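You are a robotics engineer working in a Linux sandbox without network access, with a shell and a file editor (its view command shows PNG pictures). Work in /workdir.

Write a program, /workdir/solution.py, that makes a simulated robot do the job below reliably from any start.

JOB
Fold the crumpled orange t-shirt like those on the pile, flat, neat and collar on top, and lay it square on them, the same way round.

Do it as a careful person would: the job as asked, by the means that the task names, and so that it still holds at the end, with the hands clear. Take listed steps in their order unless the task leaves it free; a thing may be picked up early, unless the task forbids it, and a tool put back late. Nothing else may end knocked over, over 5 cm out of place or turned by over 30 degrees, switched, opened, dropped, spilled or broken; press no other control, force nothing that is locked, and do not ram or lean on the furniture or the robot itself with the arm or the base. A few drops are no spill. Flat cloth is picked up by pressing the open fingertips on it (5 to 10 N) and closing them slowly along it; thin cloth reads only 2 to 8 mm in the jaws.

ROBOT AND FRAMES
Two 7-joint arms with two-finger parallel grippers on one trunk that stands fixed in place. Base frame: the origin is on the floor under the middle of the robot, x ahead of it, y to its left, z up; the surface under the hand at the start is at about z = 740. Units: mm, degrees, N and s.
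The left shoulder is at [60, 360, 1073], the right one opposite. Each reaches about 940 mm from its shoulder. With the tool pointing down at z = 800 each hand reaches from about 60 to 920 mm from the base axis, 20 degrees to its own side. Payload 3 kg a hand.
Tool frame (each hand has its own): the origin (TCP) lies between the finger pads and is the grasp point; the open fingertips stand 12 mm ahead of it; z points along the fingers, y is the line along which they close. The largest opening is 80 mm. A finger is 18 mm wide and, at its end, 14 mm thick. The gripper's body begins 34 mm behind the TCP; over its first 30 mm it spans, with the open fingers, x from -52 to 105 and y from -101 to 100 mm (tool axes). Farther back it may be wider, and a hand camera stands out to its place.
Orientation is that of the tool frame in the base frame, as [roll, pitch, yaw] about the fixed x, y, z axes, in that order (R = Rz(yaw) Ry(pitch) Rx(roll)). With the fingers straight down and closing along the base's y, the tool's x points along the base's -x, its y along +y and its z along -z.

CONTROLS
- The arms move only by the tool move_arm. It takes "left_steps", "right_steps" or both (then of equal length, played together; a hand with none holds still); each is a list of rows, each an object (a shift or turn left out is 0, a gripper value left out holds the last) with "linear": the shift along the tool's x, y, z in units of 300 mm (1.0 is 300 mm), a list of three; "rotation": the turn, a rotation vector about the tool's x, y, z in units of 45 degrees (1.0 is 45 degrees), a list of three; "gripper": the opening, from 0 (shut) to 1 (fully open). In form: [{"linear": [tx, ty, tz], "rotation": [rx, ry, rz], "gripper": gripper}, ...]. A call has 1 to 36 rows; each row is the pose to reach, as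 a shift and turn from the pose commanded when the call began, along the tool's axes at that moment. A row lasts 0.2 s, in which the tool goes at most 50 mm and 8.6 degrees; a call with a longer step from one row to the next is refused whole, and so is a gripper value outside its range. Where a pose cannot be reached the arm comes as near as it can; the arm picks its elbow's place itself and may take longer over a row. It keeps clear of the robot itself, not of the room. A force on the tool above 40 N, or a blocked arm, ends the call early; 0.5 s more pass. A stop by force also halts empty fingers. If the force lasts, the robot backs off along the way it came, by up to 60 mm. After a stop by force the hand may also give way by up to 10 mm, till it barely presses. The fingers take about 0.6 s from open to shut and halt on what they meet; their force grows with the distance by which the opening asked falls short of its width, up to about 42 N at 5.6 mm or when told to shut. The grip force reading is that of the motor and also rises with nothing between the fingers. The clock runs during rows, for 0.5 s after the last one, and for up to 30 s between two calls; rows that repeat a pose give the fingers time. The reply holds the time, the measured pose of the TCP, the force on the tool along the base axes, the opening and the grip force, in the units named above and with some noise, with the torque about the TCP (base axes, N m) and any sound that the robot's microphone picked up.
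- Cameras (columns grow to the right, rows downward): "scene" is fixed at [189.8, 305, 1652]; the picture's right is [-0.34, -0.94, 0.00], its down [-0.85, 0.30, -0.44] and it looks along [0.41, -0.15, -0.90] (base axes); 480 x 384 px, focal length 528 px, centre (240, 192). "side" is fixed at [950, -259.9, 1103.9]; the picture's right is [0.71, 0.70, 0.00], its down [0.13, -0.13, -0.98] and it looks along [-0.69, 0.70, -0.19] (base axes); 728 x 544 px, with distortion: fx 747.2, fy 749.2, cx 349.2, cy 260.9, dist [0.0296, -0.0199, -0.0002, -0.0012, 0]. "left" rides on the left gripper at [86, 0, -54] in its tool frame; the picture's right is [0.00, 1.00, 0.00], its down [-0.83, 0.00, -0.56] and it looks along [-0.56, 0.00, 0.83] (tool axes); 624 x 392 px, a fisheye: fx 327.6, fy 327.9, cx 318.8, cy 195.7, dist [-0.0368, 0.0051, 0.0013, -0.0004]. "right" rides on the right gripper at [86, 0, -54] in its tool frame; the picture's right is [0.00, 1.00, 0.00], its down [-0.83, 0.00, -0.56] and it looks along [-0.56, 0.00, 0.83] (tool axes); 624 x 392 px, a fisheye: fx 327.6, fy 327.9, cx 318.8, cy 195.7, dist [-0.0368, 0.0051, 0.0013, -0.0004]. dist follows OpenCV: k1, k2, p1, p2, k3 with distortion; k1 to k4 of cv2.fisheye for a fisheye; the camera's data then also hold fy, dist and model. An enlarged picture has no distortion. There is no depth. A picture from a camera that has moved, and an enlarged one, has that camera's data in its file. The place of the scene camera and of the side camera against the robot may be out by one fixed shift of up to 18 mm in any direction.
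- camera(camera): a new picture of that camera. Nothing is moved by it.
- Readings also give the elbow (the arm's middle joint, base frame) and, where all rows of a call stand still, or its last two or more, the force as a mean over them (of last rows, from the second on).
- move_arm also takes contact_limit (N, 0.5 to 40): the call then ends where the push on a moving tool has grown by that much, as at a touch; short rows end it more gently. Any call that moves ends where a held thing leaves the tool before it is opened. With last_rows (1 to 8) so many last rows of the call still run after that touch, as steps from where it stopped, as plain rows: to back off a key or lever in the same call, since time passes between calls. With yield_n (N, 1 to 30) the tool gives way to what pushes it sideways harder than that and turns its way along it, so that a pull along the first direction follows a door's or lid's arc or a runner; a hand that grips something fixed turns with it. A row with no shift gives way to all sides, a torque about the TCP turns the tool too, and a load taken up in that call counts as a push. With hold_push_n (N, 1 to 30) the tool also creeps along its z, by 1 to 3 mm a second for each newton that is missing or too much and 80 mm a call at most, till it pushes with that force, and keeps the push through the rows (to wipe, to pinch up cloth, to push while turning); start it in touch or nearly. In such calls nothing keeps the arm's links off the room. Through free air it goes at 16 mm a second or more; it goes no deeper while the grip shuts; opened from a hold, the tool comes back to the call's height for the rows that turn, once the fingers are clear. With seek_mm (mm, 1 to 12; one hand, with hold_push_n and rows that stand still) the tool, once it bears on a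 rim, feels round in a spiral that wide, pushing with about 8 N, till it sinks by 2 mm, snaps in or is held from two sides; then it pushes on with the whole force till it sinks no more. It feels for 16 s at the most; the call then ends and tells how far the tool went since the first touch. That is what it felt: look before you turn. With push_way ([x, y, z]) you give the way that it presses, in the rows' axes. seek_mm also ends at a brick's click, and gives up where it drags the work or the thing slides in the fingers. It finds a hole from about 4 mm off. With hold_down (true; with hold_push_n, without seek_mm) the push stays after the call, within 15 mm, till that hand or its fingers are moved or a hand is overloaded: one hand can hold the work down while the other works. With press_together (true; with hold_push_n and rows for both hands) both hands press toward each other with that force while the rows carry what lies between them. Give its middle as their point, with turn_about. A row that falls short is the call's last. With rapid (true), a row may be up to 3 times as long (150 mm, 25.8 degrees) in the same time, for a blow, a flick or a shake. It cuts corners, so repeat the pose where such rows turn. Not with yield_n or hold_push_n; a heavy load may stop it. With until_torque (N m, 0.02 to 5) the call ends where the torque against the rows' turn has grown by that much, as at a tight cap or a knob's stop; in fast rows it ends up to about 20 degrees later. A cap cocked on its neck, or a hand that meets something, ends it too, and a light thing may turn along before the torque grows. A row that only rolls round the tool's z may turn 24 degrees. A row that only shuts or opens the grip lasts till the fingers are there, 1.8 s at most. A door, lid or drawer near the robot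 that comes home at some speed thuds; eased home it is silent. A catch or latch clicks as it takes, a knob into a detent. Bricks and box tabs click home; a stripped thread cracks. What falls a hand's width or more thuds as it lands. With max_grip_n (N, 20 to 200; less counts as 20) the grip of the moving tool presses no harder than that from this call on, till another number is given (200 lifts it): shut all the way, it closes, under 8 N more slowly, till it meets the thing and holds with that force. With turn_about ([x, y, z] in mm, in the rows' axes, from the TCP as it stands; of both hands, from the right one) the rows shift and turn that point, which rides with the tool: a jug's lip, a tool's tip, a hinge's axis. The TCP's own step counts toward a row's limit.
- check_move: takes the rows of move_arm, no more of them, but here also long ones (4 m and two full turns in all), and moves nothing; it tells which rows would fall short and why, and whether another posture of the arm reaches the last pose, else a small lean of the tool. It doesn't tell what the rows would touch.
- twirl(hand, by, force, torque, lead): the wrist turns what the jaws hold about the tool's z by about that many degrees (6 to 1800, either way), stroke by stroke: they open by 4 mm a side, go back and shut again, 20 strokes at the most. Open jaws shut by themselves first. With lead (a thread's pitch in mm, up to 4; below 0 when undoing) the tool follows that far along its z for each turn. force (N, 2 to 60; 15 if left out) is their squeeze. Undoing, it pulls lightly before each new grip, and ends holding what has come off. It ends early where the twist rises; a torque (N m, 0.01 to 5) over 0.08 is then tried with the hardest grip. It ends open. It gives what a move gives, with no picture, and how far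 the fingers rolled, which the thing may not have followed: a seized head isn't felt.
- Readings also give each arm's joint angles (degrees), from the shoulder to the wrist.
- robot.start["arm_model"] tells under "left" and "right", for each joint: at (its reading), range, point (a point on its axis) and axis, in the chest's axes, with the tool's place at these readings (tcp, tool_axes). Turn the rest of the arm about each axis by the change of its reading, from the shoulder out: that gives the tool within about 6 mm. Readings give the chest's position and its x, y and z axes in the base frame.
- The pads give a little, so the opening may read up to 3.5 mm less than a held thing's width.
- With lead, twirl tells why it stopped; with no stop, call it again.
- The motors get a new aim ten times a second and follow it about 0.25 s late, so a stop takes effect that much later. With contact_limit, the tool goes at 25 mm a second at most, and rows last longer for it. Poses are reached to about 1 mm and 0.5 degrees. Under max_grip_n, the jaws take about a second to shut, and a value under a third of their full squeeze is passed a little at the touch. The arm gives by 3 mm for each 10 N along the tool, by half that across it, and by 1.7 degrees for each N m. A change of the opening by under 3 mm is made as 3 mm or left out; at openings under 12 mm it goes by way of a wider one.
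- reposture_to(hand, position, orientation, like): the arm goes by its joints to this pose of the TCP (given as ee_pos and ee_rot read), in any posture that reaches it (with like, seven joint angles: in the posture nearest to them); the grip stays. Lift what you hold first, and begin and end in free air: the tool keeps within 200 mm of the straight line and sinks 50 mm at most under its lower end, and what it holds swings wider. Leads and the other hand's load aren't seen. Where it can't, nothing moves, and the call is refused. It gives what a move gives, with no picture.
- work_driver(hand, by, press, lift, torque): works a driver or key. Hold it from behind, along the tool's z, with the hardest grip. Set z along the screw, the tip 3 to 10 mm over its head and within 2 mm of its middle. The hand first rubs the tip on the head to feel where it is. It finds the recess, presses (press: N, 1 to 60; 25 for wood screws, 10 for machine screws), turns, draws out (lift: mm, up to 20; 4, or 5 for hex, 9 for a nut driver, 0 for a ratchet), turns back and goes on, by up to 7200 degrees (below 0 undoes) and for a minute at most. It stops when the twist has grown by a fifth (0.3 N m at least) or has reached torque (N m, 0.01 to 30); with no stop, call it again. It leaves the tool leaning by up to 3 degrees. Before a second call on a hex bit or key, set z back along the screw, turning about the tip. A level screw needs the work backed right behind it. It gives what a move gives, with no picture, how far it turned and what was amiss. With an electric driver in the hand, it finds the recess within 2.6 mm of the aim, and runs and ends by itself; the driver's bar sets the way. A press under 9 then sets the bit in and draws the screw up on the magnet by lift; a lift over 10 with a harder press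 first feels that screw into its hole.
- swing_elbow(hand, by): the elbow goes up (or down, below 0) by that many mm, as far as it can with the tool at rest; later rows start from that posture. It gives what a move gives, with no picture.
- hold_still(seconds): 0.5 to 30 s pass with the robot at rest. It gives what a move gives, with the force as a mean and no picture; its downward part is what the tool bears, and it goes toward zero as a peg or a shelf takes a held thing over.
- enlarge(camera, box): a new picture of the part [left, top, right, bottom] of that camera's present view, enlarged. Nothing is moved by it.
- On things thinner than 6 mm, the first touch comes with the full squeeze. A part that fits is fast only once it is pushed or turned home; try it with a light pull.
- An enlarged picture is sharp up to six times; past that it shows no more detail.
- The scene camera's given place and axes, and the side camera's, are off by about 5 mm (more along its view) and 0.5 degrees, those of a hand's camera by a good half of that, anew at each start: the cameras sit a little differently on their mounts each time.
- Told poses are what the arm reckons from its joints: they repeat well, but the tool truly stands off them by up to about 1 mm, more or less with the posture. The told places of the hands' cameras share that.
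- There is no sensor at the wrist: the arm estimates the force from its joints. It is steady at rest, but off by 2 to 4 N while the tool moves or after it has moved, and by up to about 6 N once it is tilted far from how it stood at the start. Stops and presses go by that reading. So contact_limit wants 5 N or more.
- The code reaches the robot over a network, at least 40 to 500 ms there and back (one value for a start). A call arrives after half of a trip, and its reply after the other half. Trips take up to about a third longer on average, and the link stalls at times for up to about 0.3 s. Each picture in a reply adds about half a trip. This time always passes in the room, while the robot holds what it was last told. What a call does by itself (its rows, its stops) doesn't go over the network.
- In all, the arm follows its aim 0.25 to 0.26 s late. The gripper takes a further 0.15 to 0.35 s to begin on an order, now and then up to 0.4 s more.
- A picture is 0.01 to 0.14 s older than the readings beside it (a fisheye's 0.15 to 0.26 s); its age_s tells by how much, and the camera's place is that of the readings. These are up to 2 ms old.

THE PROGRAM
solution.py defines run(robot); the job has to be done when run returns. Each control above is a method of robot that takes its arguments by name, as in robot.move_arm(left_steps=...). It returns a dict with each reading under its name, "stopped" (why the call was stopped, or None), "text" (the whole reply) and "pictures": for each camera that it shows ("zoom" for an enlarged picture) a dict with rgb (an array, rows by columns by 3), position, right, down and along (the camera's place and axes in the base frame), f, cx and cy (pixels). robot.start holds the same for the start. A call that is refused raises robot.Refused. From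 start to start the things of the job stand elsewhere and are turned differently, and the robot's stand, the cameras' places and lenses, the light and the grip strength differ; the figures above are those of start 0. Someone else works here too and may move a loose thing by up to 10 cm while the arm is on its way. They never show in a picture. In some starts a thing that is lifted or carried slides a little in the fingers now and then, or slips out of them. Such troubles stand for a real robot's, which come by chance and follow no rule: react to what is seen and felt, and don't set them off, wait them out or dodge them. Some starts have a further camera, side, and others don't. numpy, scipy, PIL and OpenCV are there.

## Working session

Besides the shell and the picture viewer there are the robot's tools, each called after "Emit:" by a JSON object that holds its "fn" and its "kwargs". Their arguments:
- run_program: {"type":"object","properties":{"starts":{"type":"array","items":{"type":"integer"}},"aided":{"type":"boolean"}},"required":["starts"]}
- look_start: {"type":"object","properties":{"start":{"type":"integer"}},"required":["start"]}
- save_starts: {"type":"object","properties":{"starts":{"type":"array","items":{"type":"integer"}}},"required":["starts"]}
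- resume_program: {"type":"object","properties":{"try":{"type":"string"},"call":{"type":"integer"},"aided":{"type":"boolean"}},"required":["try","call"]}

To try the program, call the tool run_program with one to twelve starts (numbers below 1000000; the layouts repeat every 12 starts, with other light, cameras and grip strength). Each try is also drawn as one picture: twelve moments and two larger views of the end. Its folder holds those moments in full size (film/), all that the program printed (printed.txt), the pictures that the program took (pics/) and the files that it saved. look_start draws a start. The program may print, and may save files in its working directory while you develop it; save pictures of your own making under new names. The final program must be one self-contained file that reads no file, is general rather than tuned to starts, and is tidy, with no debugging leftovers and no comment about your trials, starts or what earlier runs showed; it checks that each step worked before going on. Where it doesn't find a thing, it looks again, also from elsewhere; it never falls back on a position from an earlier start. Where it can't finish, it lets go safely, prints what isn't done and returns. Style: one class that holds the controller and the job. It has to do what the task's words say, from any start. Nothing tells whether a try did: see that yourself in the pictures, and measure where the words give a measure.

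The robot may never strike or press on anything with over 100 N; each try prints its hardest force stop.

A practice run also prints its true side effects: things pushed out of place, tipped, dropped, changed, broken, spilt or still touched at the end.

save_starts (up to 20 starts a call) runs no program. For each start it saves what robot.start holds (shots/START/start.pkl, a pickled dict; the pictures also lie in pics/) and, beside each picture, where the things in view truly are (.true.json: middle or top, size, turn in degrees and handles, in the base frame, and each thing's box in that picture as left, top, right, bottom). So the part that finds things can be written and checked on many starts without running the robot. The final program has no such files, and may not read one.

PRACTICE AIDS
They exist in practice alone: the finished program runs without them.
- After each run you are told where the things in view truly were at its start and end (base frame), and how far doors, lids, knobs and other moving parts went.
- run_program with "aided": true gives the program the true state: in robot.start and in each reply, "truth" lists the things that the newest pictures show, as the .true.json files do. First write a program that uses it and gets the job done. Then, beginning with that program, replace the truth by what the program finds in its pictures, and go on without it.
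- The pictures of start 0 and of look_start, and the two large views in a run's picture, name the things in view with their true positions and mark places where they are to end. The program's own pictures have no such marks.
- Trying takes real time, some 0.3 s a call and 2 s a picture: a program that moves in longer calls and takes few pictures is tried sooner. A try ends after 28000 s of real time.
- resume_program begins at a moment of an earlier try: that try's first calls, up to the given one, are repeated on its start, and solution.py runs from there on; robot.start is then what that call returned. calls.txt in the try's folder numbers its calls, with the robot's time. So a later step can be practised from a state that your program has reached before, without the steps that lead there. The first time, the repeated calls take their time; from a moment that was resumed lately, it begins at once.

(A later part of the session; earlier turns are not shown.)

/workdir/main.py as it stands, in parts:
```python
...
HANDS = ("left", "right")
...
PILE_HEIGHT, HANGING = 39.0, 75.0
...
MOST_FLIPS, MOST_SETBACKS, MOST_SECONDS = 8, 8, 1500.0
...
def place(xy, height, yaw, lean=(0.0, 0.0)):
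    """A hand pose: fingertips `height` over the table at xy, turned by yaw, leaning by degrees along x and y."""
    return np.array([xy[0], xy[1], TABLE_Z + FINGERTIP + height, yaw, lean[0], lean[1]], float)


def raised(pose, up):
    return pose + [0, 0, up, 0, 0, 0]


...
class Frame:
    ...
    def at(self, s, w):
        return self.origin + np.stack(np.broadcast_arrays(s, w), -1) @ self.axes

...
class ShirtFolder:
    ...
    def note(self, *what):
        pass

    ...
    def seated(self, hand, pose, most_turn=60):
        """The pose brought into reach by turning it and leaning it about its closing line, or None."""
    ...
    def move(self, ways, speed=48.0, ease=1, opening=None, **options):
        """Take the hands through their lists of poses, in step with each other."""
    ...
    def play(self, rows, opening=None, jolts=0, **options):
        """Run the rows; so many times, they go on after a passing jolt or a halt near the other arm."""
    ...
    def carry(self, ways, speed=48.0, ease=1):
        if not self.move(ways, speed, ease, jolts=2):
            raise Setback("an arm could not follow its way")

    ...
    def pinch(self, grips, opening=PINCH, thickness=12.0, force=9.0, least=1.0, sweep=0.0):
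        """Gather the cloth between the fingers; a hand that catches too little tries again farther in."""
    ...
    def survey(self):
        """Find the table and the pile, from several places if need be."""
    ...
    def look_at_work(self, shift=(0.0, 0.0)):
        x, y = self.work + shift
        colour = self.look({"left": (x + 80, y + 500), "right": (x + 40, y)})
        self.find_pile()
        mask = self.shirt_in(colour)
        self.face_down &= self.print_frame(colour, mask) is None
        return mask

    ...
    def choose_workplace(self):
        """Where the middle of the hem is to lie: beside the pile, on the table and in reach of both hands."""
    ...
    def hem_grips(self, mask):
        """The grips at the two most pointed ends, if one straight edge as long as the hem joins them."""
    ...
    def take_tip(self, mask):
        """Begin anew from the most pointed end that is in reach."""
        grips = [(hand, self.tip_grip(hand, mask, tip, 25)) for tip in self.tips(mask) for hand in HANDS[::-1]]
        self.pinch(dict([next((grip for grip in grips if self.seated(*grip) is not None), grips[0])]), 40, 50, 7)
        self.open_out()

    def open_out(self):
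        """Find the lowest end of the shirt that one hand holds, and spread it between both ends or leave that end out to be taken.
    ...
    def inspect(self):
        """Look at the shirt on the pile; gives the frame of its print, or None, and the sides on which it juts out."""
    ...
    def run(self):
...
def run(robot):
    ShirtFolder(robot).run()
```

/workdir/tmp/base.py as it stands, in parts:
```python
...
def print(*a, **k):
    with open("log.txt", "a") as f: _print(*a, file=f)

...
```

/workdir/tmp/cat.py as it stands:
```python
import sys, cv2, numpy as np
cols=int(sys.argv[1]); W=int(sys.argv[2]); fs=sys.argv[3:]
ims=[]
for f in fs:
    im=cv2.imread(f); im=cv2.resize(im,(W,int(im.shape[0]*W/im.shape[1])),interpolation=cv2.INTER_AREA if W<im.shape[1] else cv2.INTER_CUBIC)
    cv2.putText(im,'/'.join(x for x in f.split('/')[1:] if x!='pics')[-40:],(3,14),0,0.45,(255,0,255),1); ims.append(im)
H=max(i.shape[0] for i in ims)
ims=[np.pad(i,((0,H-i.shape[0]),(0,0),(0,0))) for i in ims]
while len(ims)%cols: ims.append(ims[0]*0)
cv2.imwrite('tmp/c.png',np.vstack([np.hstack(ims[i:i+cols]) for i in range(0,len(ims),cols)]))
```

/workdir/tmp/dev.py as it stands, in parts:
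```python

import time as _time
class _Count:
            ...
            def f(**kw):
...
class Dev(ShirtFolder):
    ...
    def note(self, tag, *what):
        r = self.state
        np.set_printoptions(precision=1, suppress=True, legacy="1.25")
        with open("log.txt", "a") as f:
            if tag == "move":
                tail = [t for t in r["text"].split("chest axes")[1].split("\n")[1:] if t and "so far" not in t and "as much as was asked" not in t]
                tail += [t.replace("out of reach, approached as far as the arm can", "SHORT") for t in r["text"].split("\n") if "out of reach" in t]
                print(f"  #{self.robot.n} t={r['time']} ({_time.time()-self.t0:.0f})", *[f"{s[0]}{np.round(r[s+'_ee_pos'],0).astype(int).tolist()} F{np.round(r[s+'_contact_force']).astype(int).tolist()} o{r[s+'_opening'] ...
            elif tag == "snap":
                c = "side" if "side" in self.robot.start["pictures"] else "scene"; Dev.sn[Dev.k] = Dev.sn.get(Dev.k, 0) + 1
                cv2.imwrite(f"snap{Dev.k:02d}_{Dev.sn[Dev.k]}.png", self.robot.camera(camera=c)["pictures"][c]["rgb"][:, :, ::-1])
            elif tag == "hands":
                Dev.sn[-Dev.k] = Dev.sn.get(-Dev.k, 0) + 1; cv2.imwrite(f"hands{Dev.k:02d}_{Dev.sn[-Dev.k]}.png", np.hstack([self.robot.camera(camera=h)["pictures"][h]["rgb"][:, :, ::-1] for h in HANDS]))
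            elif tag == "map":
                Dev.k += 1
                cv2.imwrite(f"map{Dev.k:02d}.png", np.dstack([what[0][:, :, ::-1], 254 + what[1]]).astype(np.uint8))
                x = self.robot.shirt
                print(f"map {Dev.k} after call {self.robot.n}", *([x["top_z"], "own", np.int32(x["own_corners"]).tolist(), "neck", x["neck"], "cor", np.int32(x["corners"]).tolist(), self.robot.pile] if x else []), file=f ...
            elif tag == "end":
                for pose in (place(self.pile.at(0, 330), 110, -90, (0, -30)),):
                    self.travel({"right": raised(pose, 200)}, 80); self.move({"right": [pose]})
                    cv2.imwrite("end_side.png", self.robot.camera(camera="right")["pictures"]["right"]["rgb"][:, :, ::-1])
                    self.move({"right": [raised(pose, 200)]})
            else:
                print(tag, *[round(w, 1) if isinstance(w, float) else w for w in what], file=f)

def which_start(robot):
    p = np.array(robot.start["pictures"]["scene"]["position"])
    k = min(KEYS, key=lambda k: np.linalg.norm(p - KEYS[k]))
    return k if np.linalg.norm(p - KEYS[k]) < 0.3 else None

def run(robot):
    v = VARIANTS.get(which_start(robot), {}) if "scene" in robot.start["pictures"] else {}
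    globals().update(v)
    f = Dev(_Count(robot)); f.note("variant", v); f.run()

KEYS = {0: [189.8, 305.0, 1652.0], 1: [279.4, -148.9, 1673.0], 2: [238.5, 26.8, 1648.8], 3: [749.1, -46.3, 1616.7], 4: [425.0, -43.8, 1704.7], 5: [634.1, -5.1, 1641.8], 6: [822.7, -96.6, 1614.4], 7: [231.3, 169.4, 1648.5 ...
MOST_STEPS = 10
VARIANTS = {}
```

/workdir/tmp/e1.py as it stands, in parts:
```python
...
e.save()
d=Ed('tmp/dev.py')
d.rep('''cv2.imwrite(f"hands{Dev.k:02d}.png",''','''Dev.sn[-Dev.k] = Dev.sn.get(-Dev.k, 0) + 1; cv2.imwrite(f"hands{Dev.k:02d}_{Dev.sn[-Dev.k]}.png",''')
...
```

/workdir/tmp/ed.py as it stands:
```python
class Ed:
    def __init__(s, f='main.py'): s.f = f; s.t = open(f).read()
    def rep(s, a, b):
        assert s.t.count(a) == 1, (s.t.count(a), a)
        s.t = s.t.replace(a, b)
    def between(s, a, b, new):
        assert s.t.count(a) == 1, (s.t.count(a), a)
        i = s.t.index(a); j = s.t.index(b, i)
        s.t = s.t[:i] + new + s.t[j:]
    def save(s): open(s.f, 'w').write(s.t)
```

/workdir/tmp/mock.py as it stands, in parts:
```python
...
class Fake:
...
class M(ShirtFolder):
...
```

View /workdir/tmp/c.png

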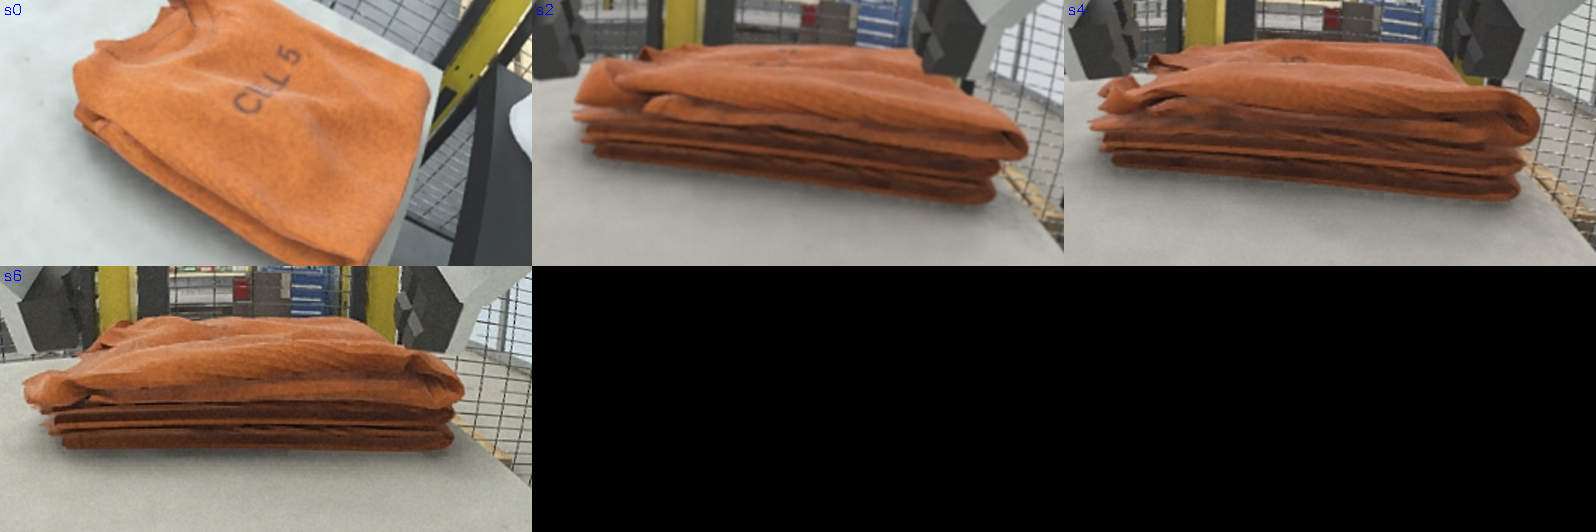

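```bash
cd /workdir && python - <<'E'
import sys; sys.path.insert(0,'tmp')
from ed import Ed
e = Ed('tmp/dev.py')
e.rep('''            elif tag == "end":
''','''            elif tag == "STEP" and what[0] == STOP_AT:
                raise _Stop()
            elif tag == "end":
''')
e.rep('''cv2.imwrite("end_side.png",''','''cv2.imwrite(what[0] if what else "end_side.png",''')
e.rep('''def which_start(robot):''','''    def carry(self, ways, *a, **k):
        global DROP
        ShirtFolder.carry(self, ways, *a, **k)
        if DROP and _sys._getframe(1).f_code.co_name == DROP[0]:
            hands, DROP = DROP[1], None
            self.note("TEST DROP", hands)
            self.play({h: [self.aim[h]] * 3 for h in hands}, 40.0)
            self.play({h: [self.aim[h]] for h in hands}, 0.0)

    def pat(self):
        self.inspect()
        for w in (118, -118):
            for s in (-150, -50, 50, 140):
                pose = self.seated("right", place(self.pile.at(s, w), PILE_HEIGHT, self.pile.angle + 89))
                if pose is None: continue
                self.move({"right": [raised(pose, 65)]}, opening=50)
                self.move({"right": [raised(pose, 26)]}, 20)
                self.move({"right": [raised(pose, 2)]}, 4, contact_limit=10)
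                self.move({"right": [raised(pose, 65)]})
        self.inspect()
        self.note("end", "end_side2.png")

def which_start(robot):''')
e.rep('import time as _time','import time as _time, sys as _sys\nclass _Stop(Exception): pass')
e.rep('''f.note("variant", v); f.run()''','''f.note("variant", v)
    try:
        f.run()
        if PAT and f.on_pile: f.pat()
    except _Stop: pass''')
e.t = e.t[:e.t.index('MOST_STEPS = 10')] + '''MOST_SECONDS = 560
STOP_AT = DROP = PAT = None
_R = dict(STOP_AT="fold_far_side", MOST_SECONDS=430)
VARIANTS = {0: dict(_R, DROP=("draw_out", ["left"])), 3: dict(_R, DROP=("draw_out", ["left"])), 10: dict(_R, DROP=("draw_out", ["right"])), 11: dict(_R, DROP=("draw_out", ["right"])),
            5: dict(_R, DROP=("draw_out", HANDS)), 7: dict(_R, DROP=("turn_over", ["left"])), 8: dict(_R, DROP=("turn_over", ["right"])),
            1: dict(PAT=1), 2: dict(PAT=1), 4: dict(PAT=1), 6: dict(PAT=1), 9: dict(PAT=1)}
'''
e.save()
E
cat main.py tmp/dev.py > solution.py; python -m pyflakes solution.py 2>&1 | head; for s in 0 3 11; do python tmp/mock.py 020 $s 2>&1 | cut -c1-200 | tail -32; done
```

```text
python3.13: No module named pyflakes
table 270.0 918.0 -376.0
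tips 436.2 54.2
STEP shake_out 0 False
tips 436.2 54.2
shoulder [618. 332.] [ -67.6 -145.7] True
touch 287.7 602.4
STEP fold_near_side 0 False
touch 307.7 621.0
lay flaws [0.6 0.9 2.3 0.9 0.2 0.  0.3]
STEP fold_far_side 1 True
strip flaws [0.5 1.3 0.6 0.3] [[-3, -2, 0, 3, 2, 2, 2, 2, 1, 1, 0, -6], [4, 2, 1, 0, 3, 1, 0, 0, 2, 6, 8, 1]]
STEP fold_in_half 1 True
dip left -1.4
dip right -1.5
draw 420 230.0 0.0
STEP lay_on_pile 1 True
aside 0 -20.2
dip left -4.9
dip right -5.0
recheck [ 0.6 -1.1] -0.6 280.0
print
inspect [-90.8  -0.1] -0.6 [184. 178. 141. 141.] front [184. 184. 184. 183. 184. 184. 184.] back [-177. -178. -177.] left [141. 141. 140.] right [-140. -140. -141.]
print
inspect [ 9.2 -1.1] -0.6 [184. 178. 141. 141.] front [184. 184. 184. 183. 184. 184. 184.] back [-177. -178. -177.] left [141. 141. 140.] right [-140. -140. -141.]
end
work [481.2 129.2] time 220.0
table 418.0 658.0 -628.0
tips 432.8 53.4
STEP shake_out 0 False
tips 432.8 53.4
shoulder [754.  74.] [ -71.5 -133.2] True
touch 310.0 598.5
STEP fold_near_side 0 False
touch 310.0 611.0
lay flaws [0.2 0.6 0.5 0.2 0.2 0.3 0.3]
STEP fold_far_side 1 True
strip flaws [0.5 0.1 0.4 1.5] [[3, 4, 4, 3, 3, 2, 2, 3, 3, 2, 2, -1], [0, 1, 3, 2, 4, 3, 5, 4, 2, 0, -8, -28]]
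STEP fold_in_half 1 True
dip left 0.4
dip right -1.5
draw 215 154.2 0.0
STEP lay_on_pile 1 True
aside 205 186.3
dip left -3.1
dip right -5.0
recheck [-0.8  0.7] -0.5 282.0
print
inspect [-91.1  -2.1] -0.5 [184. 178. 141. 141.] front [183. 183. 184. 184. 183. 183. 183.] back [-178. -177. -178.] left [141. 140. 141.] right [-140. -141. -140.]
print
inspect [ 8.9 -1. ] -0.5 [184. 178. 141. 141.] front [183. 183. 184. 184. 183. 183. 183.] back [-178. -177. -178.] left [141. 140. 141.] right [-140. -141. -140.]
end
work [ 568. -121.] time 254.59999999999988
table 320.0 366.0 -924.0
tips 435.1 54.3
STEP shake_out 0 False
tips 435.1 54.3
shoulder [762. -48.] [ -71.2 -141.3] True
touch 310.0 598.8
STEP fold_near_side 0 False
touch 310.0 609.0
lay flaws [0.6 0.2 1.3 0.1 0.3 0.4 0. ]
STEP fold_far_side 1 True
strip flaws [0.4 0.7 0.4 0. ] [[0, 1, 3, 3, 3, 2, 4, 0, 2, 1, 1, 0], [1, 0, 2, 2, 4, 3, 1, 0, 1, 0, 4, 5]]
STEP fold_in_half 1 True
dip left -2.3
dip right -1.5
draw 25 50.0 0.0
STEP lay_on_pile 1 True
aside 370 500.0
dip left -3.2
dip right -5.0
recheck [0. 0.] 0.0 280.0
print
inspect [-89.  -1.] 0.0 [182. 176. 140. 140.] front [183. 183. 183. 183. 183. 183. 183.] back [-177. -177. -177.] left [140. 140. 140.] right [-140. -140. -140.]
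print
inspect [11.  1.] 0.0 [182. 176. 140. 140.] front [183. 183. 183. 183. 183. 183. 183.] back [-177. -177. -177.] left [140. 140. 140.] right [-140. -140. -140.]
end
work [ 530.  -294.2] time 257.5999999999999
```

```bash
cd /workdir && cat > tmp/mock2.py <<'E'
import sys
src = open('tmp/mock.py').read().split("m = M(Fake())")[0]
exec(src)
class R(M):
    def let_go(s, *a): ShirtFolder.let_go(s, *a)
    def seen_at(s, pic, x, y, z):
        c = np.where(((z > 740 + 50) & (np.abs(np.arange(z.shape[1]) - 75) < 30))[..., None], np.float32([200, 100, 50]), np.float32([200, 200, 200]))
        return c, np.ones(z.shape)
for hand in ("right", "left", None):
    m = R(Fake()); m.survey(); m.choose_workplace(); mask = m.look_at_work()
    print("==", hand)
    try:
        if hand:
            m.pinch(m.hem_grips(mask), 36, 40, 6); m.holding = {hand}; m.k = 2; m.open_out()
        else: m.take_tip(mask)
    except Setback as e: print("setback", e)
    print(m.robot.t)
E
for s in 0 3 11; do python tmp/mock2.py 020 $s 2>&1 | cut -c1-200 | tail -32; done
```

```text
table 270.0 918.0 -376.0
== right
tips 436.2 54.2
length 728.0
shoulder [628. 466.] [ -70.6 -145.9] True
touch 287.7 599.4
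93.99999999999999
table 270.0 918.0 -376.0
== left
tips 436.2 54.2
length 728.0
39.99999999999999
table 270.0 918.0 -376.0
== None
length 728.0
37.4
table 418.0 658.0 -628.0
== right
tips 432.8 53.4
length 728.0
setback the collar does not show
69.39999999999999
table 418.0 658.0 -628.0
== left
tips 432.8 53.4
length 728.0
39.79999999999999
table 418.0 658.0 -628.0
== None
length 728.0
setback the collar does not show
70.0
table 320.0 366.0 -924.0
== right
tips 435.1 54.3
length 728.0
setback the collar does not show
71.4
table 320.0 366.0 -924.0
== left
tips 435.1 54.3
length 728.0
40.199999999999996
table 320.0 366.0 -924.0
== None
length 728.0
setback the collar does not show
72.99999999999999
```

Emit:
{"fn": "run_program", "kwargs": {"starts": [0,1,2,3,4,5,6,7,8,9,10,11], "aided": true}}

```text
start 0: the program ran to its end; ended at 187 s after 75 calls; force stops 0; side effects: none; picture: runs/036_start0/film.png
truly, at the start (base frame, mm): orange t-shirt middle [465.0, 389.0, 768.0], its own corners (two of the hem, then the upper outer ends) [[378.0, 175.0, 745.0], [296.0, 610.0, 742.0], [575.0, 418.0, 745.0], [549.0, 347.0, 741.0]], the middle of its top edge [528.0, 412.0, 779.0], 27% lying open; folded orange t-shirt middle [480.0, -94.0, 769.0], turned -89.0 degrees; folded orange t-shirt middle [486.0, -102.0, 749.0], turned -91.0 degrees
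truly, at the end (base frame, mm): orange t-shirt middle [512.0, 487.0, 744.0], its own corners (two of the hem, then the upper outer ends) [[694.0, 113.0, 743.0], [406.0, 133.0, 750.0], [534.0, 670.0, 749.0], [817.0, 651.0, 745.0]], the middle of its top edge [479.0, 796.0, 742.0], 77% lying open
Trying again: the shirt slipped from the left hand

start 1: the program ran to its end; ended at 474 s after 271 calls; force stops 1, the hardest at 40 N; side effects: none; picture: runs/036_start1/film.png
truly, at the start (base frame, mm): orange t-shirt middle [540.0, -131.0, 768.0], its own corners (two of the hem, then the upper outer ends) [[470.0, -351.0, 745.0], [355.0, 77.0, 742.0], [649.0, -94.0, 745.0], [627.0, -167.0, 741.0]], the middle of its top edge [602.0, -103.0, 779.0], 27% lying open; folded orange t-shirt middle [530.0, -544.0, 769.0], turned -89.0 degrees; folded orange t-shirt middle [536.0, -552.0, 749.0], turned -91.0 degrees
truly, at the end (base frame, mm): orange t-shirt middle [495.0, -534.0, 792.0], its own corners (two of the hem, then the upper outer ends) [[644.0, -424.0, 790.0], [588.0, -571.0, 806.0], [493.0, -506.0, 789.0], [499.0, -553.0, 784.0]], the middle of its top edge [633.0, -550.0, 781.0], 27% lying open; folded orange t-shirt middle [518.0, -534.0, 769.0], turned -93.0 degrees
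Trying again: a shoulder stayed on the table

start 2: the program ran to its end; ended at 484 s after 239 calls; force stops 1, the hardest at 40 N; side effects: none; picture: runs/036_start2/film.png
truly, at the start (base frame, mm): orange t-shirt middle [577.0, 43.0, 768.0], its own corners (two of the hem, then the upper outer ends) [[457.0, -154.0, 745.0], [447.0, 289.0, 742.0], [691.0, 54.0, 745.0], [653.0, -12.0, 741.0]], the middle of its top edge [643.0, 56.0, 779.0], 27% lying open; folded orange t-shirt middle [530.0, -444.0, 769.0], turned -89.0 degrees; folded orange t-shirt middle [536.0, -452.0, 749.0], turned -91.0 degrees
truly, at the end (base frame, mm): orange t-shirt middle [500.0, -421.0, 793.0], its own corners (two of the hem, then the upper outer ends) [[618.0, -370.0, 796.0], [605.0, -487.0, 796.0], [538.0, -399.0, 784.0], [468.0, -404.0, 784.0]], the middle of its top edge [695.0, -422.0, 781.0], 29% lying open; folded orange t-shirt middle [527.0, -428.0, 769.0], turned -91.0 degrees

start 3: the program ran to its end; ended at 477 s after 221 calls; force stops 0; side effects: none; picture: runs/036_start3/film.png
truly, at the start (base frame, mm): orange t-shirt middle [669.0, 113.0, 768.0], its own corners (two of the hem, then the upper outer ends) [[592.0, -105.0, 745.0], [490.0, 326.0, 742.0], [778.0, 147.0, 745.0], [755.0, 75.0, 741.0]], the middle of its top edge [730.0, 139.0, 779.0], 27% lying open; folded orange t-shirt middle [630.0, -344.0, 769.0], turned -89.0 degrees; folded orange t-shirt middle [636.0, -352.0, 749.0], turned -91.0 degrees
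truly, at the end (base frame, mm): orange t-shirt middle [600.0, 230.0, 770.0], its own corners (two of the hem, then the upper outer ends) [[812.0, 74.0, 742.0], [612.0, 280.0, 741.0], [474.0, 225.0, 741.0], [590.0, 172.0, 741.0]], the middle of its top edge [528.0, 197.0, 746.0], 21% lying open; folded orange t-shirt middle [630.0, -344.0, 769.0], turned -89.0 degrees
Trying again: the shirt slipped from the left hand
Trying again: the collar does not show
Trying again: the collar does not show
Trying again: the shirt is not in view
Trying again: the collar does not show
Trying again: the shirt is not in view
Trying again: the shirt is not in view
Trying again: the shirt is not in view
Trying again: the shirt is not in view
Not done: the shirt is not folded neatly on the pile

start 4: the program ran to its end; ended at 442 s after 259 calls; force stops 0; side effects: none; picture: runs/036_start4/film.png
truly, at the start (base frame, mm): orange t-shirt middle [631.0, 66.0, 768.0], its own corners (two of the hem, then the upper outer ends) [[534.0, -143.0, 745.0], [473.0, 295.0, 742.0], [742.0, 90.0, 745.0], [713.0, 20.0, 741.0]], the middle of its top edge [694.0, 87.0, 779.0], 27% lying open; folded orange t-shirt middle [630.0, -394.0, 769.0], turned -89.0 degrees; folded orange t-shirt middle [636.0, -402.0, 749.0], turned -91.0 degrees
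truly, at the end (base frame, mm): orange t-shirt middle [602.0, -398.0, 792.0], its own corners (two of the hem, then the upper outer ends) [[734.0, -332.0, 787.0], [712.0, -454.0, 785.0], [624.0, -370.0, 797.0], [533.0, -341.0, 789.0]], the middle of its top edge [781.0, -397.0, 781.0], 27% lying open; folded orange t-shirt middle [628.0, -389.0, 769.0], turned -91.0 degrees; folded orange t-shirt middle [635.0, -384.0, 749.0], turned -93.0 degrees

start 5: the program ran to its end; ended at 518 s after 246 calls; force stops 0; side effects: none; picture: runs/036_start5/film.png
truly, at the start (base frame, mm): orange t-shirt middle [676.0, -54.0, 768.0], its own corners (two of the hem, then the upper outer ends) [[558.0, -252.0, 745.0], [540.0, 191.0, 742.0], [790.0, -42.0, 745.0], [753.0, -109.0, 741.0]], the middle of its top edge [741.0, -41.0, 780.0], 27% lying open; folded orange t-shirt middle [630.0, -494.0, 769.0], turned -89.0 degrees; folded orange t-shirt middle [636.0, -502.0, 749.0], turned -91.0 degrees
truly, at the end (base frame, mm): orange t-shirt middle [626.0, 213.0, 766.0], its own corners (two of the hem, then the upper outer ends) [[555.0, 188.0, 761.0], [635.0, 253.0, 828.0], [652.0, 126.0, 750.0], [704.0, 97.0, 741.0]], the middle of its top edge [749.0, 45.0, 752.0], 20% lying open; folded orange t-shirt middle [630.0, -494.0, 769.0], turned -89.0 degrees
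Trying again: the shirt slipped from the right and the left hand
Trying again: the collar does not show
Trying again: the collar does not show
Trying again: the collar does not show
Trying again: the shirt slipped from the left hand
Trying again: the shirt is not in view
Trying again: the collar does not show
Trying again: the collar does not show
Trying again: the collar does not show
Not done: the shirt is not folded neatly on the pile

start 6: the program ran to its end; ended at 422 s after 247 calls; force stops 1, the hardest at 40 N; side effects: none; picture: runs/036_start6/film.png
truly, at the start (base frame, mm): orange t-shirt middle [645.0, -80.0, 768.0], its own corners (two of the hem, then the upper outer ends) [[530.0, -280.0, 745.0], [509.0, 162.0, 742.0], [759.0, -66.0, 745.0], [723.0, -133.0, 741.0]], the middle of its top edge [711.0, -66.0, 779.0], 26% lying open; folded orange t-shirt middle [630.0, -494.0, 769.0], turned -89.0 degrees; folded orange t-shirt middle [636.0, -502.0, 749.0], turned -91.0 degrees
truly, at the end (base frame, mm): orange t-shirt middle [614.0, -497.0, 793.0], its own corners (two of the hem, then the upper outer ends) [[736.0, -429.0, 791.0], [735.0, -546.0, 783.0], [647.0, -463.0, 800.0], [579.0, -466.0, 793.0]], the middle of its top edge [772.0, -505.0, 782.0], 26% lying open; folded orange t-shirt middle [631.0, -494.0, 769.0], turned -90.0 degrees; folded orange t-shirt middle [637.0, -486.0, 749.0], turned -92.0 degrees

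start 7: the program ran to its end; ended at 214 s after 90 calls; force stops 0; side effects: none; picture: runs/036_start7/film.png
truly, at the start (base frame, mm): orange t-shirt middle [528.0, 51.0, 768.0], its own corners (two of the hem, then the upper outer ends) [[512.0, -179.0, 745.0], [301.0, 210.0, 742.0], [625.0, 113.0, 745.0], [621.0, 37.0, 741.0]], the middle of its top edge [581.0, 93.0, 779.0], 27% lying open; folded orange t-shirt middle [480.0, -394.0, 769.0], turned -89.0 degrees; folded orange t-shirt middle [486.0, -402.0, 749.0], turned -91.0 degrees
truly, at the end (base frame, mm): orange t-shirt middle [566.0, 196.0, 745.0], its own corners (two of the hem, then the upper outer ends) [[735.0, -170.0, 742.0], [449.0, -148.0, 746.0], [591.0, 389.0, 749.0], [861.0, 331.0, 741.0]], the middle of its top edge [532.0, 499.0, 742.0], 74% lying open
Trying again: the shirt slipped from the left hand

start 8: the program ran to its end; ended at 471 s after 200 calls; force stops 0; side effects: none; picture: runs/036_start8/film.png
truly, at the start (base frame, mm): orange t-shirt middle [671.0, 204.0, 768.0], its own corners (two of the hem, then the upper outer ends) [[588.0, -11.0, 745.0], [500.0, 423.0, 742.0], [782.0, 234.0, 745.0], [756.0, 163.0, 741.0]], the middle of its top edge [734.0, 228.0, 779.0], 26% lying open; folded orange t-shirt middle [630.0, -244.0, 769.0], turned -89.0 degrees; folded orange t-shirt middle [636.0, -252.0, 749.0], turned -91.0 degrees
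truly, at the end (base frame, mm): orange t-shirt middle [618.0, 243.0, 773.0], its own corners (two of the hem, then the upper outer ends) [[581.0, 250.0, 828.0], [527.0, 356.0, 742.0], [796.0, 66.0, 744.0], [540.0, 262.0, 741.0]], the middle of its top edge [704.0, 58.0, 749.0], 22% lying open; folded orange t-shirt middle [630.0, -244.0, 769.0], turned -89.0 degrees
Trying again: the shirt slipped from the right hand
Trying again: the shirt lies out of reach
Trying again: the shirt lies out of reach
Trying again: the shirt lies out of reach
Trying again: the collar does not show
Trying again: the collar does not show
Not done: the shirt is not folded neatly on the pile

start 9: the program ran to its end; ended at 465 s after 257 calls; force stops 0; side effects: none; picture: runs/036_start9/film.png
truly, at the start (base frame, mm): orange t-shirt middle [533.0, 46.0, 768.0], its own corners (two of the hem, then the upper outer ends) [[505.0, -183.0, 745.0], [314.0, 216.0, 742.0], [633.0, 102.0, 745.0], [626.0, 27.0, 741.0]], the middle of its top edge [588.0, 85.0, 779.0], 27% lying open; folded orange t-shirt middle [480.0, -394.0, 769.0], turned -89.0 degrees; folded orange t-shirt middle [486.0, -402.0, 749.0], turned -91.0 degrees
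truly, at the end (base frame, mm): orange t-shirt middle [451.0, -400.0, 790.0], its own corners (two of the hem, then the upper outer ends) [[605.0, -314.0, 791.0], [563.0, -449.0, 794.0], [467.0, -370.0, 798.0], [442.0, -420.0, 784.0]], the middle of its top edge [610.0, -410.0, 781.0], 28% lying open; folded orange t-shirt middle [477.0, -395.0, 769.0], turned -90.0 degrees; folded orange t-shirt middle [484.0, -396.0, 749.0], turned -92.0 degrees
Trying again: a shoulder stayed on the table

start 10: the program ran to its end; ended at 467 s after 232 calls; force stops 0; side effects: none; picture: runs/036_start10/film.png
truly, at the start (base frame, mm): orange t-shirt middle [478.0, 388.0, 768.0], its own corners (two of the hem, then the upper outer ends) [[401.0, 171.0, 745.0], [300.0, 601.0, 742.0], [587.0, 422.0, 745.0], [563.0, 350.0, 741.0]], the middle of its top edge [539.0, 414.0, 779.0], 26% lying open; folded orange t-shirt middle [480.0, -94.0, 769.0], turned -89.0 degrees; folded orange t-shirt middle [486.0, -102.0, 749.0], turned -91.0 degrees
truly, at the end (base frame, mm): orange t-shirt middle [482.0, 377.0, 766.0], its own corners (two of the hem, then the upper outer ends) [[461.0, 371.0, 786.0], [335.0, 354.0, 742.0], [607.0, 207.0, 752.0], [520.0, 423.0, 741.0]], the middle of its top edge [631.0, 249.0, 748.0], 21% lying open; folded orange t-shirt middle [480.0, -94.0, 769.0], turned -89.0 degrees
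Trying again: the shirt slipped from the right hand
Trying again: the shirt is no longer where it was seen
Trying again: the collar does not show
Trying again: the collar does not show
Not done: the shirt is not folded neatly on the pile

start 11: the program ran to its end; ended at 280 s after 133 calls; force stops 0; side effects: none; picture: runs/036_start11/film.png
truly, at the start (base frame, mm): orange t-shirt middle [540.0, -172.0, 768.0], its own corners (two of the hem, then the upper outer ends) [[439.0, -379.0, 745.0], [388.0, 61.0, 742.0], [653.0, -150.0, 745.0], [621.0, -219.0, 741.0]], the middle of its top edge [605.0, -153.0, 779.0], 26% lying open; folded orange t-shirt middle [530.0, -644.0, 769.0], turned -89.0 degrees; folded orange t-shirt middle [536.0, -652.0, 749.0], turned -91.0 degrees
truly, at the end (base frame, mm): orange t-shirt middle [491.0, 196.0, 779.0], its own corners (two of the hem, then the upper outer ends) [[593.0, 218.0, 749.0], [658.0, 65.0, 742.0], [612.0, 171.0, 757.0], [374.0, 194.0, 805.0]], the middle of its top edge [539.0, 232.0, 786.0], 18% lying open; folded orange t-shirt middle [530.0, -644.0, 769.0], turned -89.0 degrees
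Trying again: the shirt slipped from the right hand
Trying again: the shirt is not in view
Trying again: the shirt is not in view
Trying again: the shirt is not in view
Trying again: the shirt is not in view
Trying again: the shirt is not in view
Trying again: the shirt is not in view
Trying again: the shirt is not in view
Trying again: the shirt is not in view
Not done: the shirt is not folded neatly on the pile
```

```bash
cd /workdir; python tmp/final.py 036 1,2,4,6,9 5 1.0; cp tmp/c.png tmp/c1.png; for s in 1 2 4 6 9; do echo "== $s"; grep -E "^(STEP|SETBACK|inspect)|passed its limit" runs/036_start$s/log.txt | cut -c1-110 | tr '\n' ';' | cut -c1-1100; echo; grep "^map" runs/036_start$s/log.txt | awk '{printf "%s ", $6}'; echo; done; python tmp/cat.py 4 480 runs/036_start{2,4,6,9}/end_side.png runs/036_start{2,4,6,9}/end_side2.png
```

```text
== 1
STEP shake_out 0 False;STEP fold_near_side 0 False;STEP fold_far_side 1 True;STEP fold_in_half 1 True;STEP lay_on_pile 1 True;SETBACK a shoulder stayed on the table;STEP lay_on_pile 1 True;inspect [-88.4  -7.2] -0.5 [175.1 206.8 139.5 145.4] front [145. 149. 167. 160. 167. 155. 151.] back [-206. -2;inspect [14.4 -2. ] -2.0 [177.1 174.8 147.1 147.9] front [151. 157. 169. 162. 169. 155. 151.] back [-168. -173;  #206 t=372.8 (3009) l[479,380,1290] F[-1,1,-1] o80.1 j[2,98,110,-3] r[533,-243,765] F[-1,1,-1] o80.1 j[5,126;inspect [10.8 -1.6] -0.8 [176.3 175.2 146.8 147.5] front [148. 153. 168. 159. 164. 155. 135.] back [-171. -175;inspect [10.1 -1.6] -0.8 [174.3 176.1 147.7 149.5] front [146. 151. 168. 159. 162. 157. 135.] back [-173. -175;

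848.0 1006.0 775.0 762.0 772.0 980.0 790.0 790.0 789.0 789.0 827.0 825.0 824.0 817.0 
== 2
STEP shake_out 0 False;STEP fold_near_side 0 False;STEP fold_far_side 1 True;STEP fold_in_half 1 True;STEP lay_on_pile 1 True;inspect [-108.     3.6] 5.1 [177.2 212.5 158.3 143.6] front [149. 150. 172. 161. 169. 157. 153.] back [-211. -;inspect [21.1  6.7] 3.6 [193.2 174.2 155.2 147.2] front [163. 172. 186. 177. 179. 161. 155.] back [-167. -172.;  #174 t=362.0 (2730) l[478,380,1290] F[1,2,2] o79.9 j[3,98,109,-3] r[532,-177,762] F[1,-2,0] o79.9 j[-2,122,4;inspect [8.8 3.7] 3.0 [183.8 183.6 150.  152.1] front [148. 159. 173. 167. 173. 155. 145.] back [-178. -183. -;inspect [6.7 5.1] 4.5 [183.8 184.  149.1 152.1] front [150. 159. 173. 167. 173. 155. 145.] back [-178. -183. -;

848.0 1007.0 768.0 764.0 779.0 976.0 779.0 779.0 824.0 832.0 832.0 825.0 
== 4
STEP shake_out 0 False;STEP fold_near_side 0 False;STEP fold_near_side 1 True;STEP fold_near_side 2 False;STEP fold_far_side 3 True;STEP fold_in_half 3 True;STEP lay_on_pile 3 True;inspect [-78.2  -5.1] -0.5 [177.1 207.4 141.9 145.4] front [147. 151. 171. 162. 170. 157. 153.] back [-192. -2;inspect [16.  -4.7] 1.0 [189.1 176.7 143.3 146.7] front [149. 155. 173. 160. 186. 171. 163.] back [-170. -175.;inspect [ 9.3 -2.7] -1.7 [181.1 180.8 147.1 143.6] front [145. 152. 170. 156. 178. 163. 155.] back [-176. -181;inspect [ 5.1 -3.7] 1.3 [181.  181.9 149.  143.9] front [145. 154. 170. 156. 176. 163. 155.] back [-176. -181.;

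848.0 1014.0 765.0 763.0 767.0 769.0 777.0 983.0 788.0 788.0 823.0 834.0 834.0 815.0 
== 6
STEP shake_out 0 False;STEP fold_near_side 0 False;STEP fold_far_side 1 True;STEP fold_in_half 1 True;STEP lay_on_pile 1 True;inspect [-81.5   3.5] 2.0 [175.1 209.3 143.8 141.6] front [147. 151. 168. 161. 171. 155. 153.] back [-205. -20;inspect [33.3  7.6] -8.5 [190.9 172.5 149.8 140.6] front [155. 157. 172. 165. 191. 171. 163.] back [-167. -172;  #182 t=323.5 (2680) l[517,379,1291] F[-3,-1,0] o80.1 j[2,90,111,-2] r[642,-215,769] F[0,-1,0] o79.8 j[8,102,;inspect [23.6  5.3] -7.5 [178. 180. 144. 144.] front [147. 148. 168. 156. 176. 160. 152.] back [-173. -181. -1;inspect [20.1  3.1] -4.5 [178. 180. 144. 142.] front [144. 147. 167. 155. 175. 164. 155.] back [-174. -181. -1;

848.0 1017.0 773.0 765.0 779.0 969.0 781.0 781.0 821.0 837.0 836.0 823.0 
== 9
STEP shake_out 0 False;STEP fold_near_side 0 False;STEP fold_far_side 1 True;STEP fold_in_half 1 True;STEP lay_on_pile 1 True;SETBACK a shoulder stayed on the table;STEP lay_on_pile 1 True;inspect [-67.3  -9.6] 0.0 [174. 202. 145. 147.] front [142. 146. 169. 158. 162. 153. 149.] back [-196. -200. -;inspect [10.8 -9.8] 0.0 [184. 172. 145. 149.] front [153. 158. 169. 161. 185. 158. 153.] back [-167. -172. -17;inspect [ 5.1 -5.1] -1.5 [176. 176. 150. 148.] front [153. 158. 166. 157. 177. 150. 142.] back [-168. -176. -1;inspect [ 3.8 -5.2] 0.0 [174. 176. 148. 148.] front [153. 161. 166. 157. 174. 153. 145.] back [-168. -176. -17;

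849.0 1007.0 773.0 758.0 778.0 986.0 782.0 782.0 782.0 782.0 824.0 831.0 831.0 818.0 
```

View /workdir/tmp/c1.png

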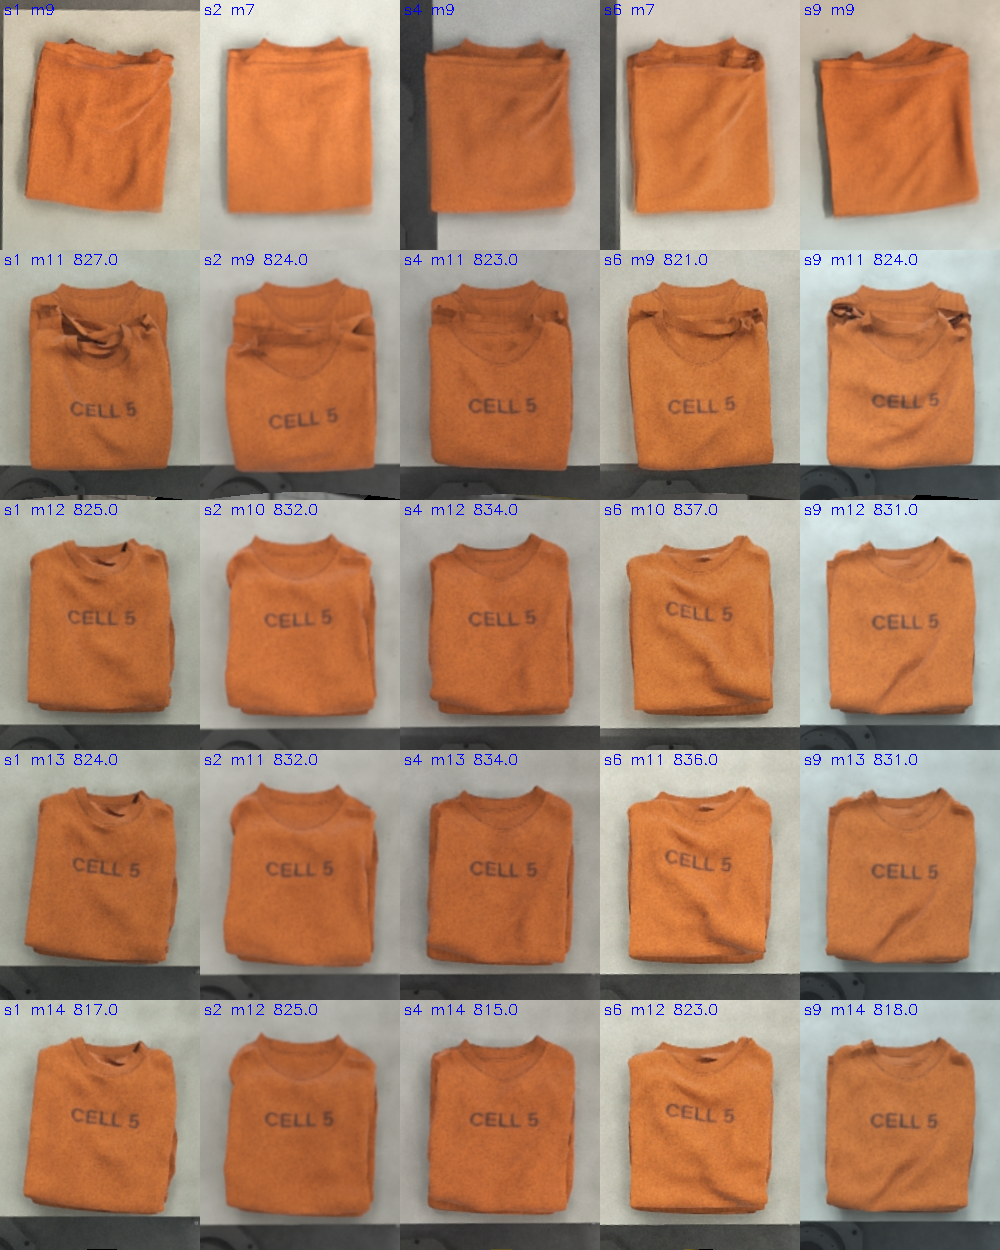

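View /workdir/tmp/c.png

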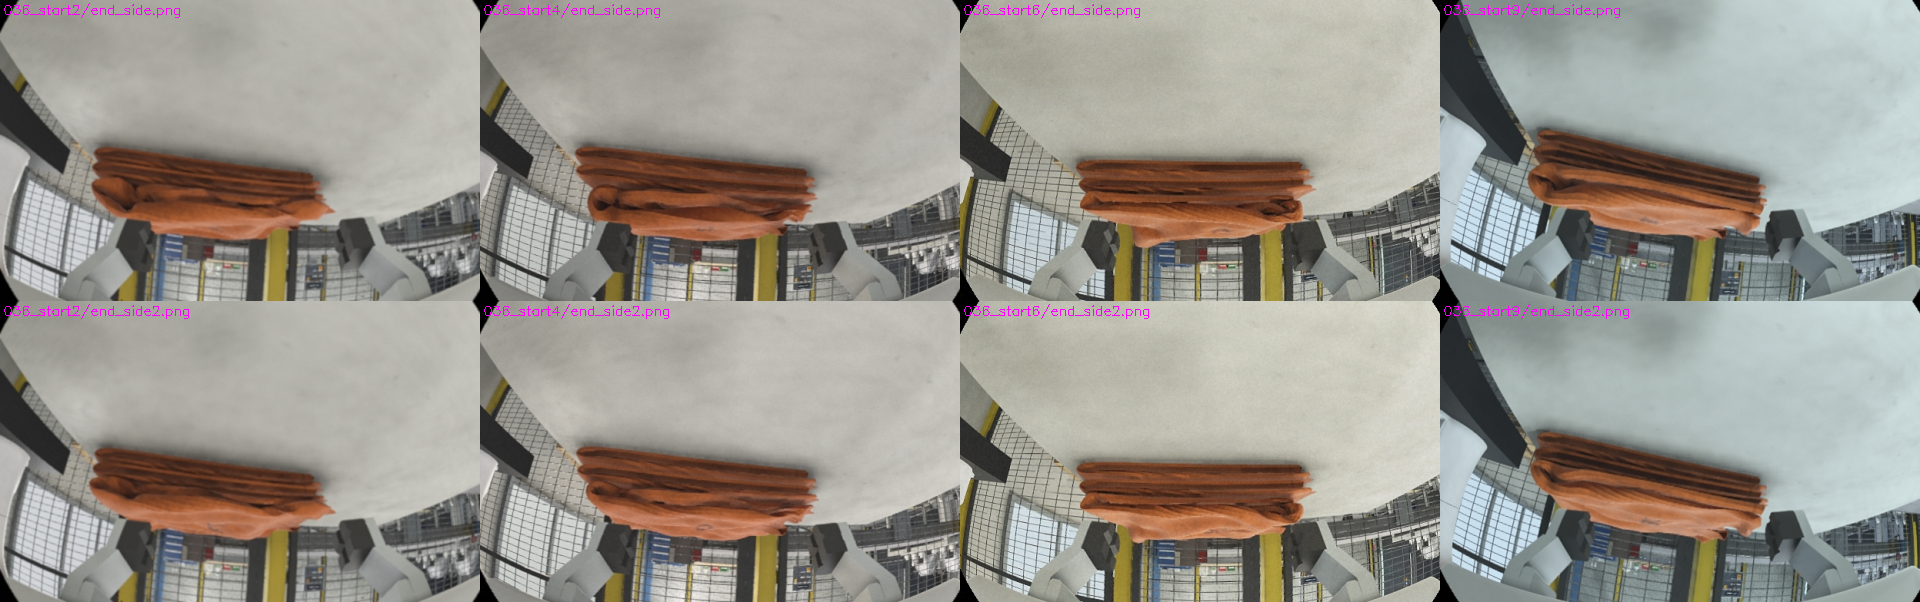

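```bash
cd /workdir; for s in 0 7 3 11; do echo "== $s"; grep -E "^(STEP|SETBACK|TEST|length|chest|tips|map|refused|shoulder)" runs/036_start$s/log.txt | sed -e 's/ cor .*//' -e 's/after call //' -e 's/, /,/g' | cut -c1-150 | head -52; done
```

```text
== 0
map 1 6 848.0 own [[378,175,745],[296,610,742],[575,418,745],[549,347,741]] neck [528.0,412.0,779.0]
tips 436.2 52.5
STEP shake_out 0 False
tips 436.2 52.5
TEST DROP ['left']
SETBACK the shirt slipped from the left hand
STEP open_out 0 False
length 732.0
map 2 30 1276.0 own [[342,73,1266],[314,40,842],[689,247,741],[376,136,742]] neck [604.0,135.0,746.0]
map 3 46 841.0 own [[322,6,830],[512,339,749],[265,782,758],[751,308,743]] neck [606.0,645.0,742.0]
chest [606.8 662.7] 44.5 92.226944 84.208405
shoulder [660. 514.] [ -66.3 -143.3] True
map 4 60 772.0 own [[306,145,754],[642,161,745],[774,691,742],[484,646,751]] neck [418.0,820.0,742.0]
STEP fold_near_side 0 False
chest [412. 836.] 93.0 74.5542 80.39784
map 5 75 769.0 own [[694,113,743],[406,133,750],[534,670,749],[817,651,745]] neck [479.0,796.0,742.0]
chest [468. 812.] 88.5 92.83575 90.392456
chest [468. 812.] 88.5 92.83575 90.392456
== 7
map 1 6 848.0 own [[512,-179,745],[301,210,742],[625,113,745],[621,37,741]] neck [581.0,93.0,779.0]
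tips 438.3 58.2
STEP shake_out 0 False
tips 438.3 58.2
map 2 23 1010.0 own [[320,-92,1006],[257,184,695],[628,418,741],[574,23,742]] neck [806.0,190.0,742.0]
chest [818. 194.] 1.5 72.582726 2.1550624
shoulder [730.  78.] [ -91.  -113.7] True
TEST DROP ['left']
SETBACK the shirt slipped from the left hand
STEP open_out 0 True
length 760.0
map 3 44 1211.0 own [[343,-114,1205],[399,-49,783],[778,65,748],[386,-32,741]] neck [637.0,-63.0,742.0]
map 4 60 833.0 own [[317,-243,826],[601,104,756],[355,471,759],[739,67,745]] neck [593.0,401.0,742.0]
chest [598.5 420.4] 44.5 95.33807 77.51038
shoulder [650. 268.] [ -70.1 -144.7] True
map 5 74 771.0 own [[279,-149,764],[629,-122,742],[835,398,741],[536,336,750]] neck [472.0,518.0,742.0]
STEP fold_near_side 0 False
chest [470. 538.] 93.0 90.61737 76.14595
map 6 90 764.0 own [[735,-170,742],[449,-148,746],[591,389,749],[861,331,741]] neck [532.0,499.0,742.0]
chest [520. 518.] 85.5 90.260445 84.86906
chest [520. 518.] 85.5 90.260445 84.86906
== 3
map 1 6 848.0 own [[592,-105,745],[490,326,742],[778,147,745],[755,75,741]] neck [730.0,139.0,779.0]
tips 432.8 52.8
STEP shake_out 0 False
tips 432.8 52.8
TEST DROP ['left']
SETBACK the shirt slipped from the left hand
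STEP open_out 0 False
length 766.0
map 2 29 1210.0 own [[338,-114,1209],[371,-123,744],[810,26,766],[405,-66,679]] neck [664.0,-48.0,745.0]
map 3 45 832.0 own [[369,-240,830],[446,-227,370],[392,-150,33],[291,-211,278]] neck [369.0,-221.0,126.0]
chest [387.5 -20. ] 28.0 34.584713 2.2042837
SETBACK the collar does not show
STEP open_out 0 True
length 764.0
map 4 59 865.0 own [[550,130,746],[541,203,749],[798,62,741],[546,290,741]] neck [667.0,103.0,742.0]
tips 424.2 78.1
STEP take_tip 0 False
length 758.0
map 5 76 1211.0 own [[811,25,750],[482,-51,746],[338,-83,1192],[614,-52,741]] neck [314.0,-20.0,845.0]
map 6 92 835.0 own [[404,-239,27],[434,-188,268],[361,-213,824],[315,-235,122]] neck [386.0,-125.0,462.0]
chest [387.5 -30.4] 28.0 29.816553 1.2289305
SETBACK the collar does not show
STEP open_out 0 True
length 760.0
map 7 106 867.0 own [[786,16,742],[678,326,759],[566,236,852],[679,80,741]] neck [512.0,324.0,781.0]
tips 407.5 83.0
STEP take_tip 0 False
length 748.0
SETBACK the shirt is not in view
STEP open_out 0 False
length 750.0
map 8 132 1209.0 own [[351,-109,1191],[449,-45,796],[711,102,759],[566,-65,765]] neck [690.0,-10.0,759.0]
map 9 147 841.0 own [[379,-232,826],[392,-267,408],[281,-179,61],[338,-281,269]] neck [419.0,-159.0,120.0]
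chest [387.2 -35. ] 28.0 33.820377 3.5182223
SETBACK the collar does not show
STEP open_out 0 True
length 750.0
map 10 161 877.0 own [[585,210,862],[621,298,749],[712,-8,741],[686,224,767]] neck [659.0,88.0,743.0]
tips 391.8 62.0
STEP take_tip 0 False
length 722.0
SETBACK the shirt is not in view
STEP open_out 0 False
length 740.0
SETBACK the shirt is not in view
STEP open_out 0 False
length 742.0
SETBACK the shirt is not in view
STEP open_out 0 False
length 736.0
SETBACK the shirt is not in view
length 734.0
== 11
map 1 6 848.0 own [[439,-379,745],[388,61,742],[653,-150,745],[621,-219,741]] neck [605.0,-153.0,779.0]
tips 437.1 54.0
STEP shake_out 0 False
tips 437.1 54.0
TEST DROP ['right']
SETBACK the shirt slipped from the right hand
STEP open_out 0 False
length 776.0
map 2 32 858.0 own [[495,251,742],[469,237,798],[591,179,760],[646,-42,741]] neck [686.0,115.0,742.0]
tips 477.3 98.6
STEP take_tip 0 False
length 724.0
SETBACK the shirt is not in view
STEP open_out 0 False
length 730.0
SETBACK the shirt is not in view
STEP open_out 0 False
length 738.0
SETBACK the shirt is not in view
STEP open_out 0 False
length 744.0
SETBACK the shirt is not in view
STEP open_out 0 False
length 744.0
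SETBACK the shirt is not in view
STEP open_out 0 False
length 744.0
SETBACK the shirt is not in view
STEP open_out 0 False
length 738.0
SETBACK the shirt is not in view
STEP open_out 0 False
length 740.0
SETBACK the shirt is not in view
length 752.0
```

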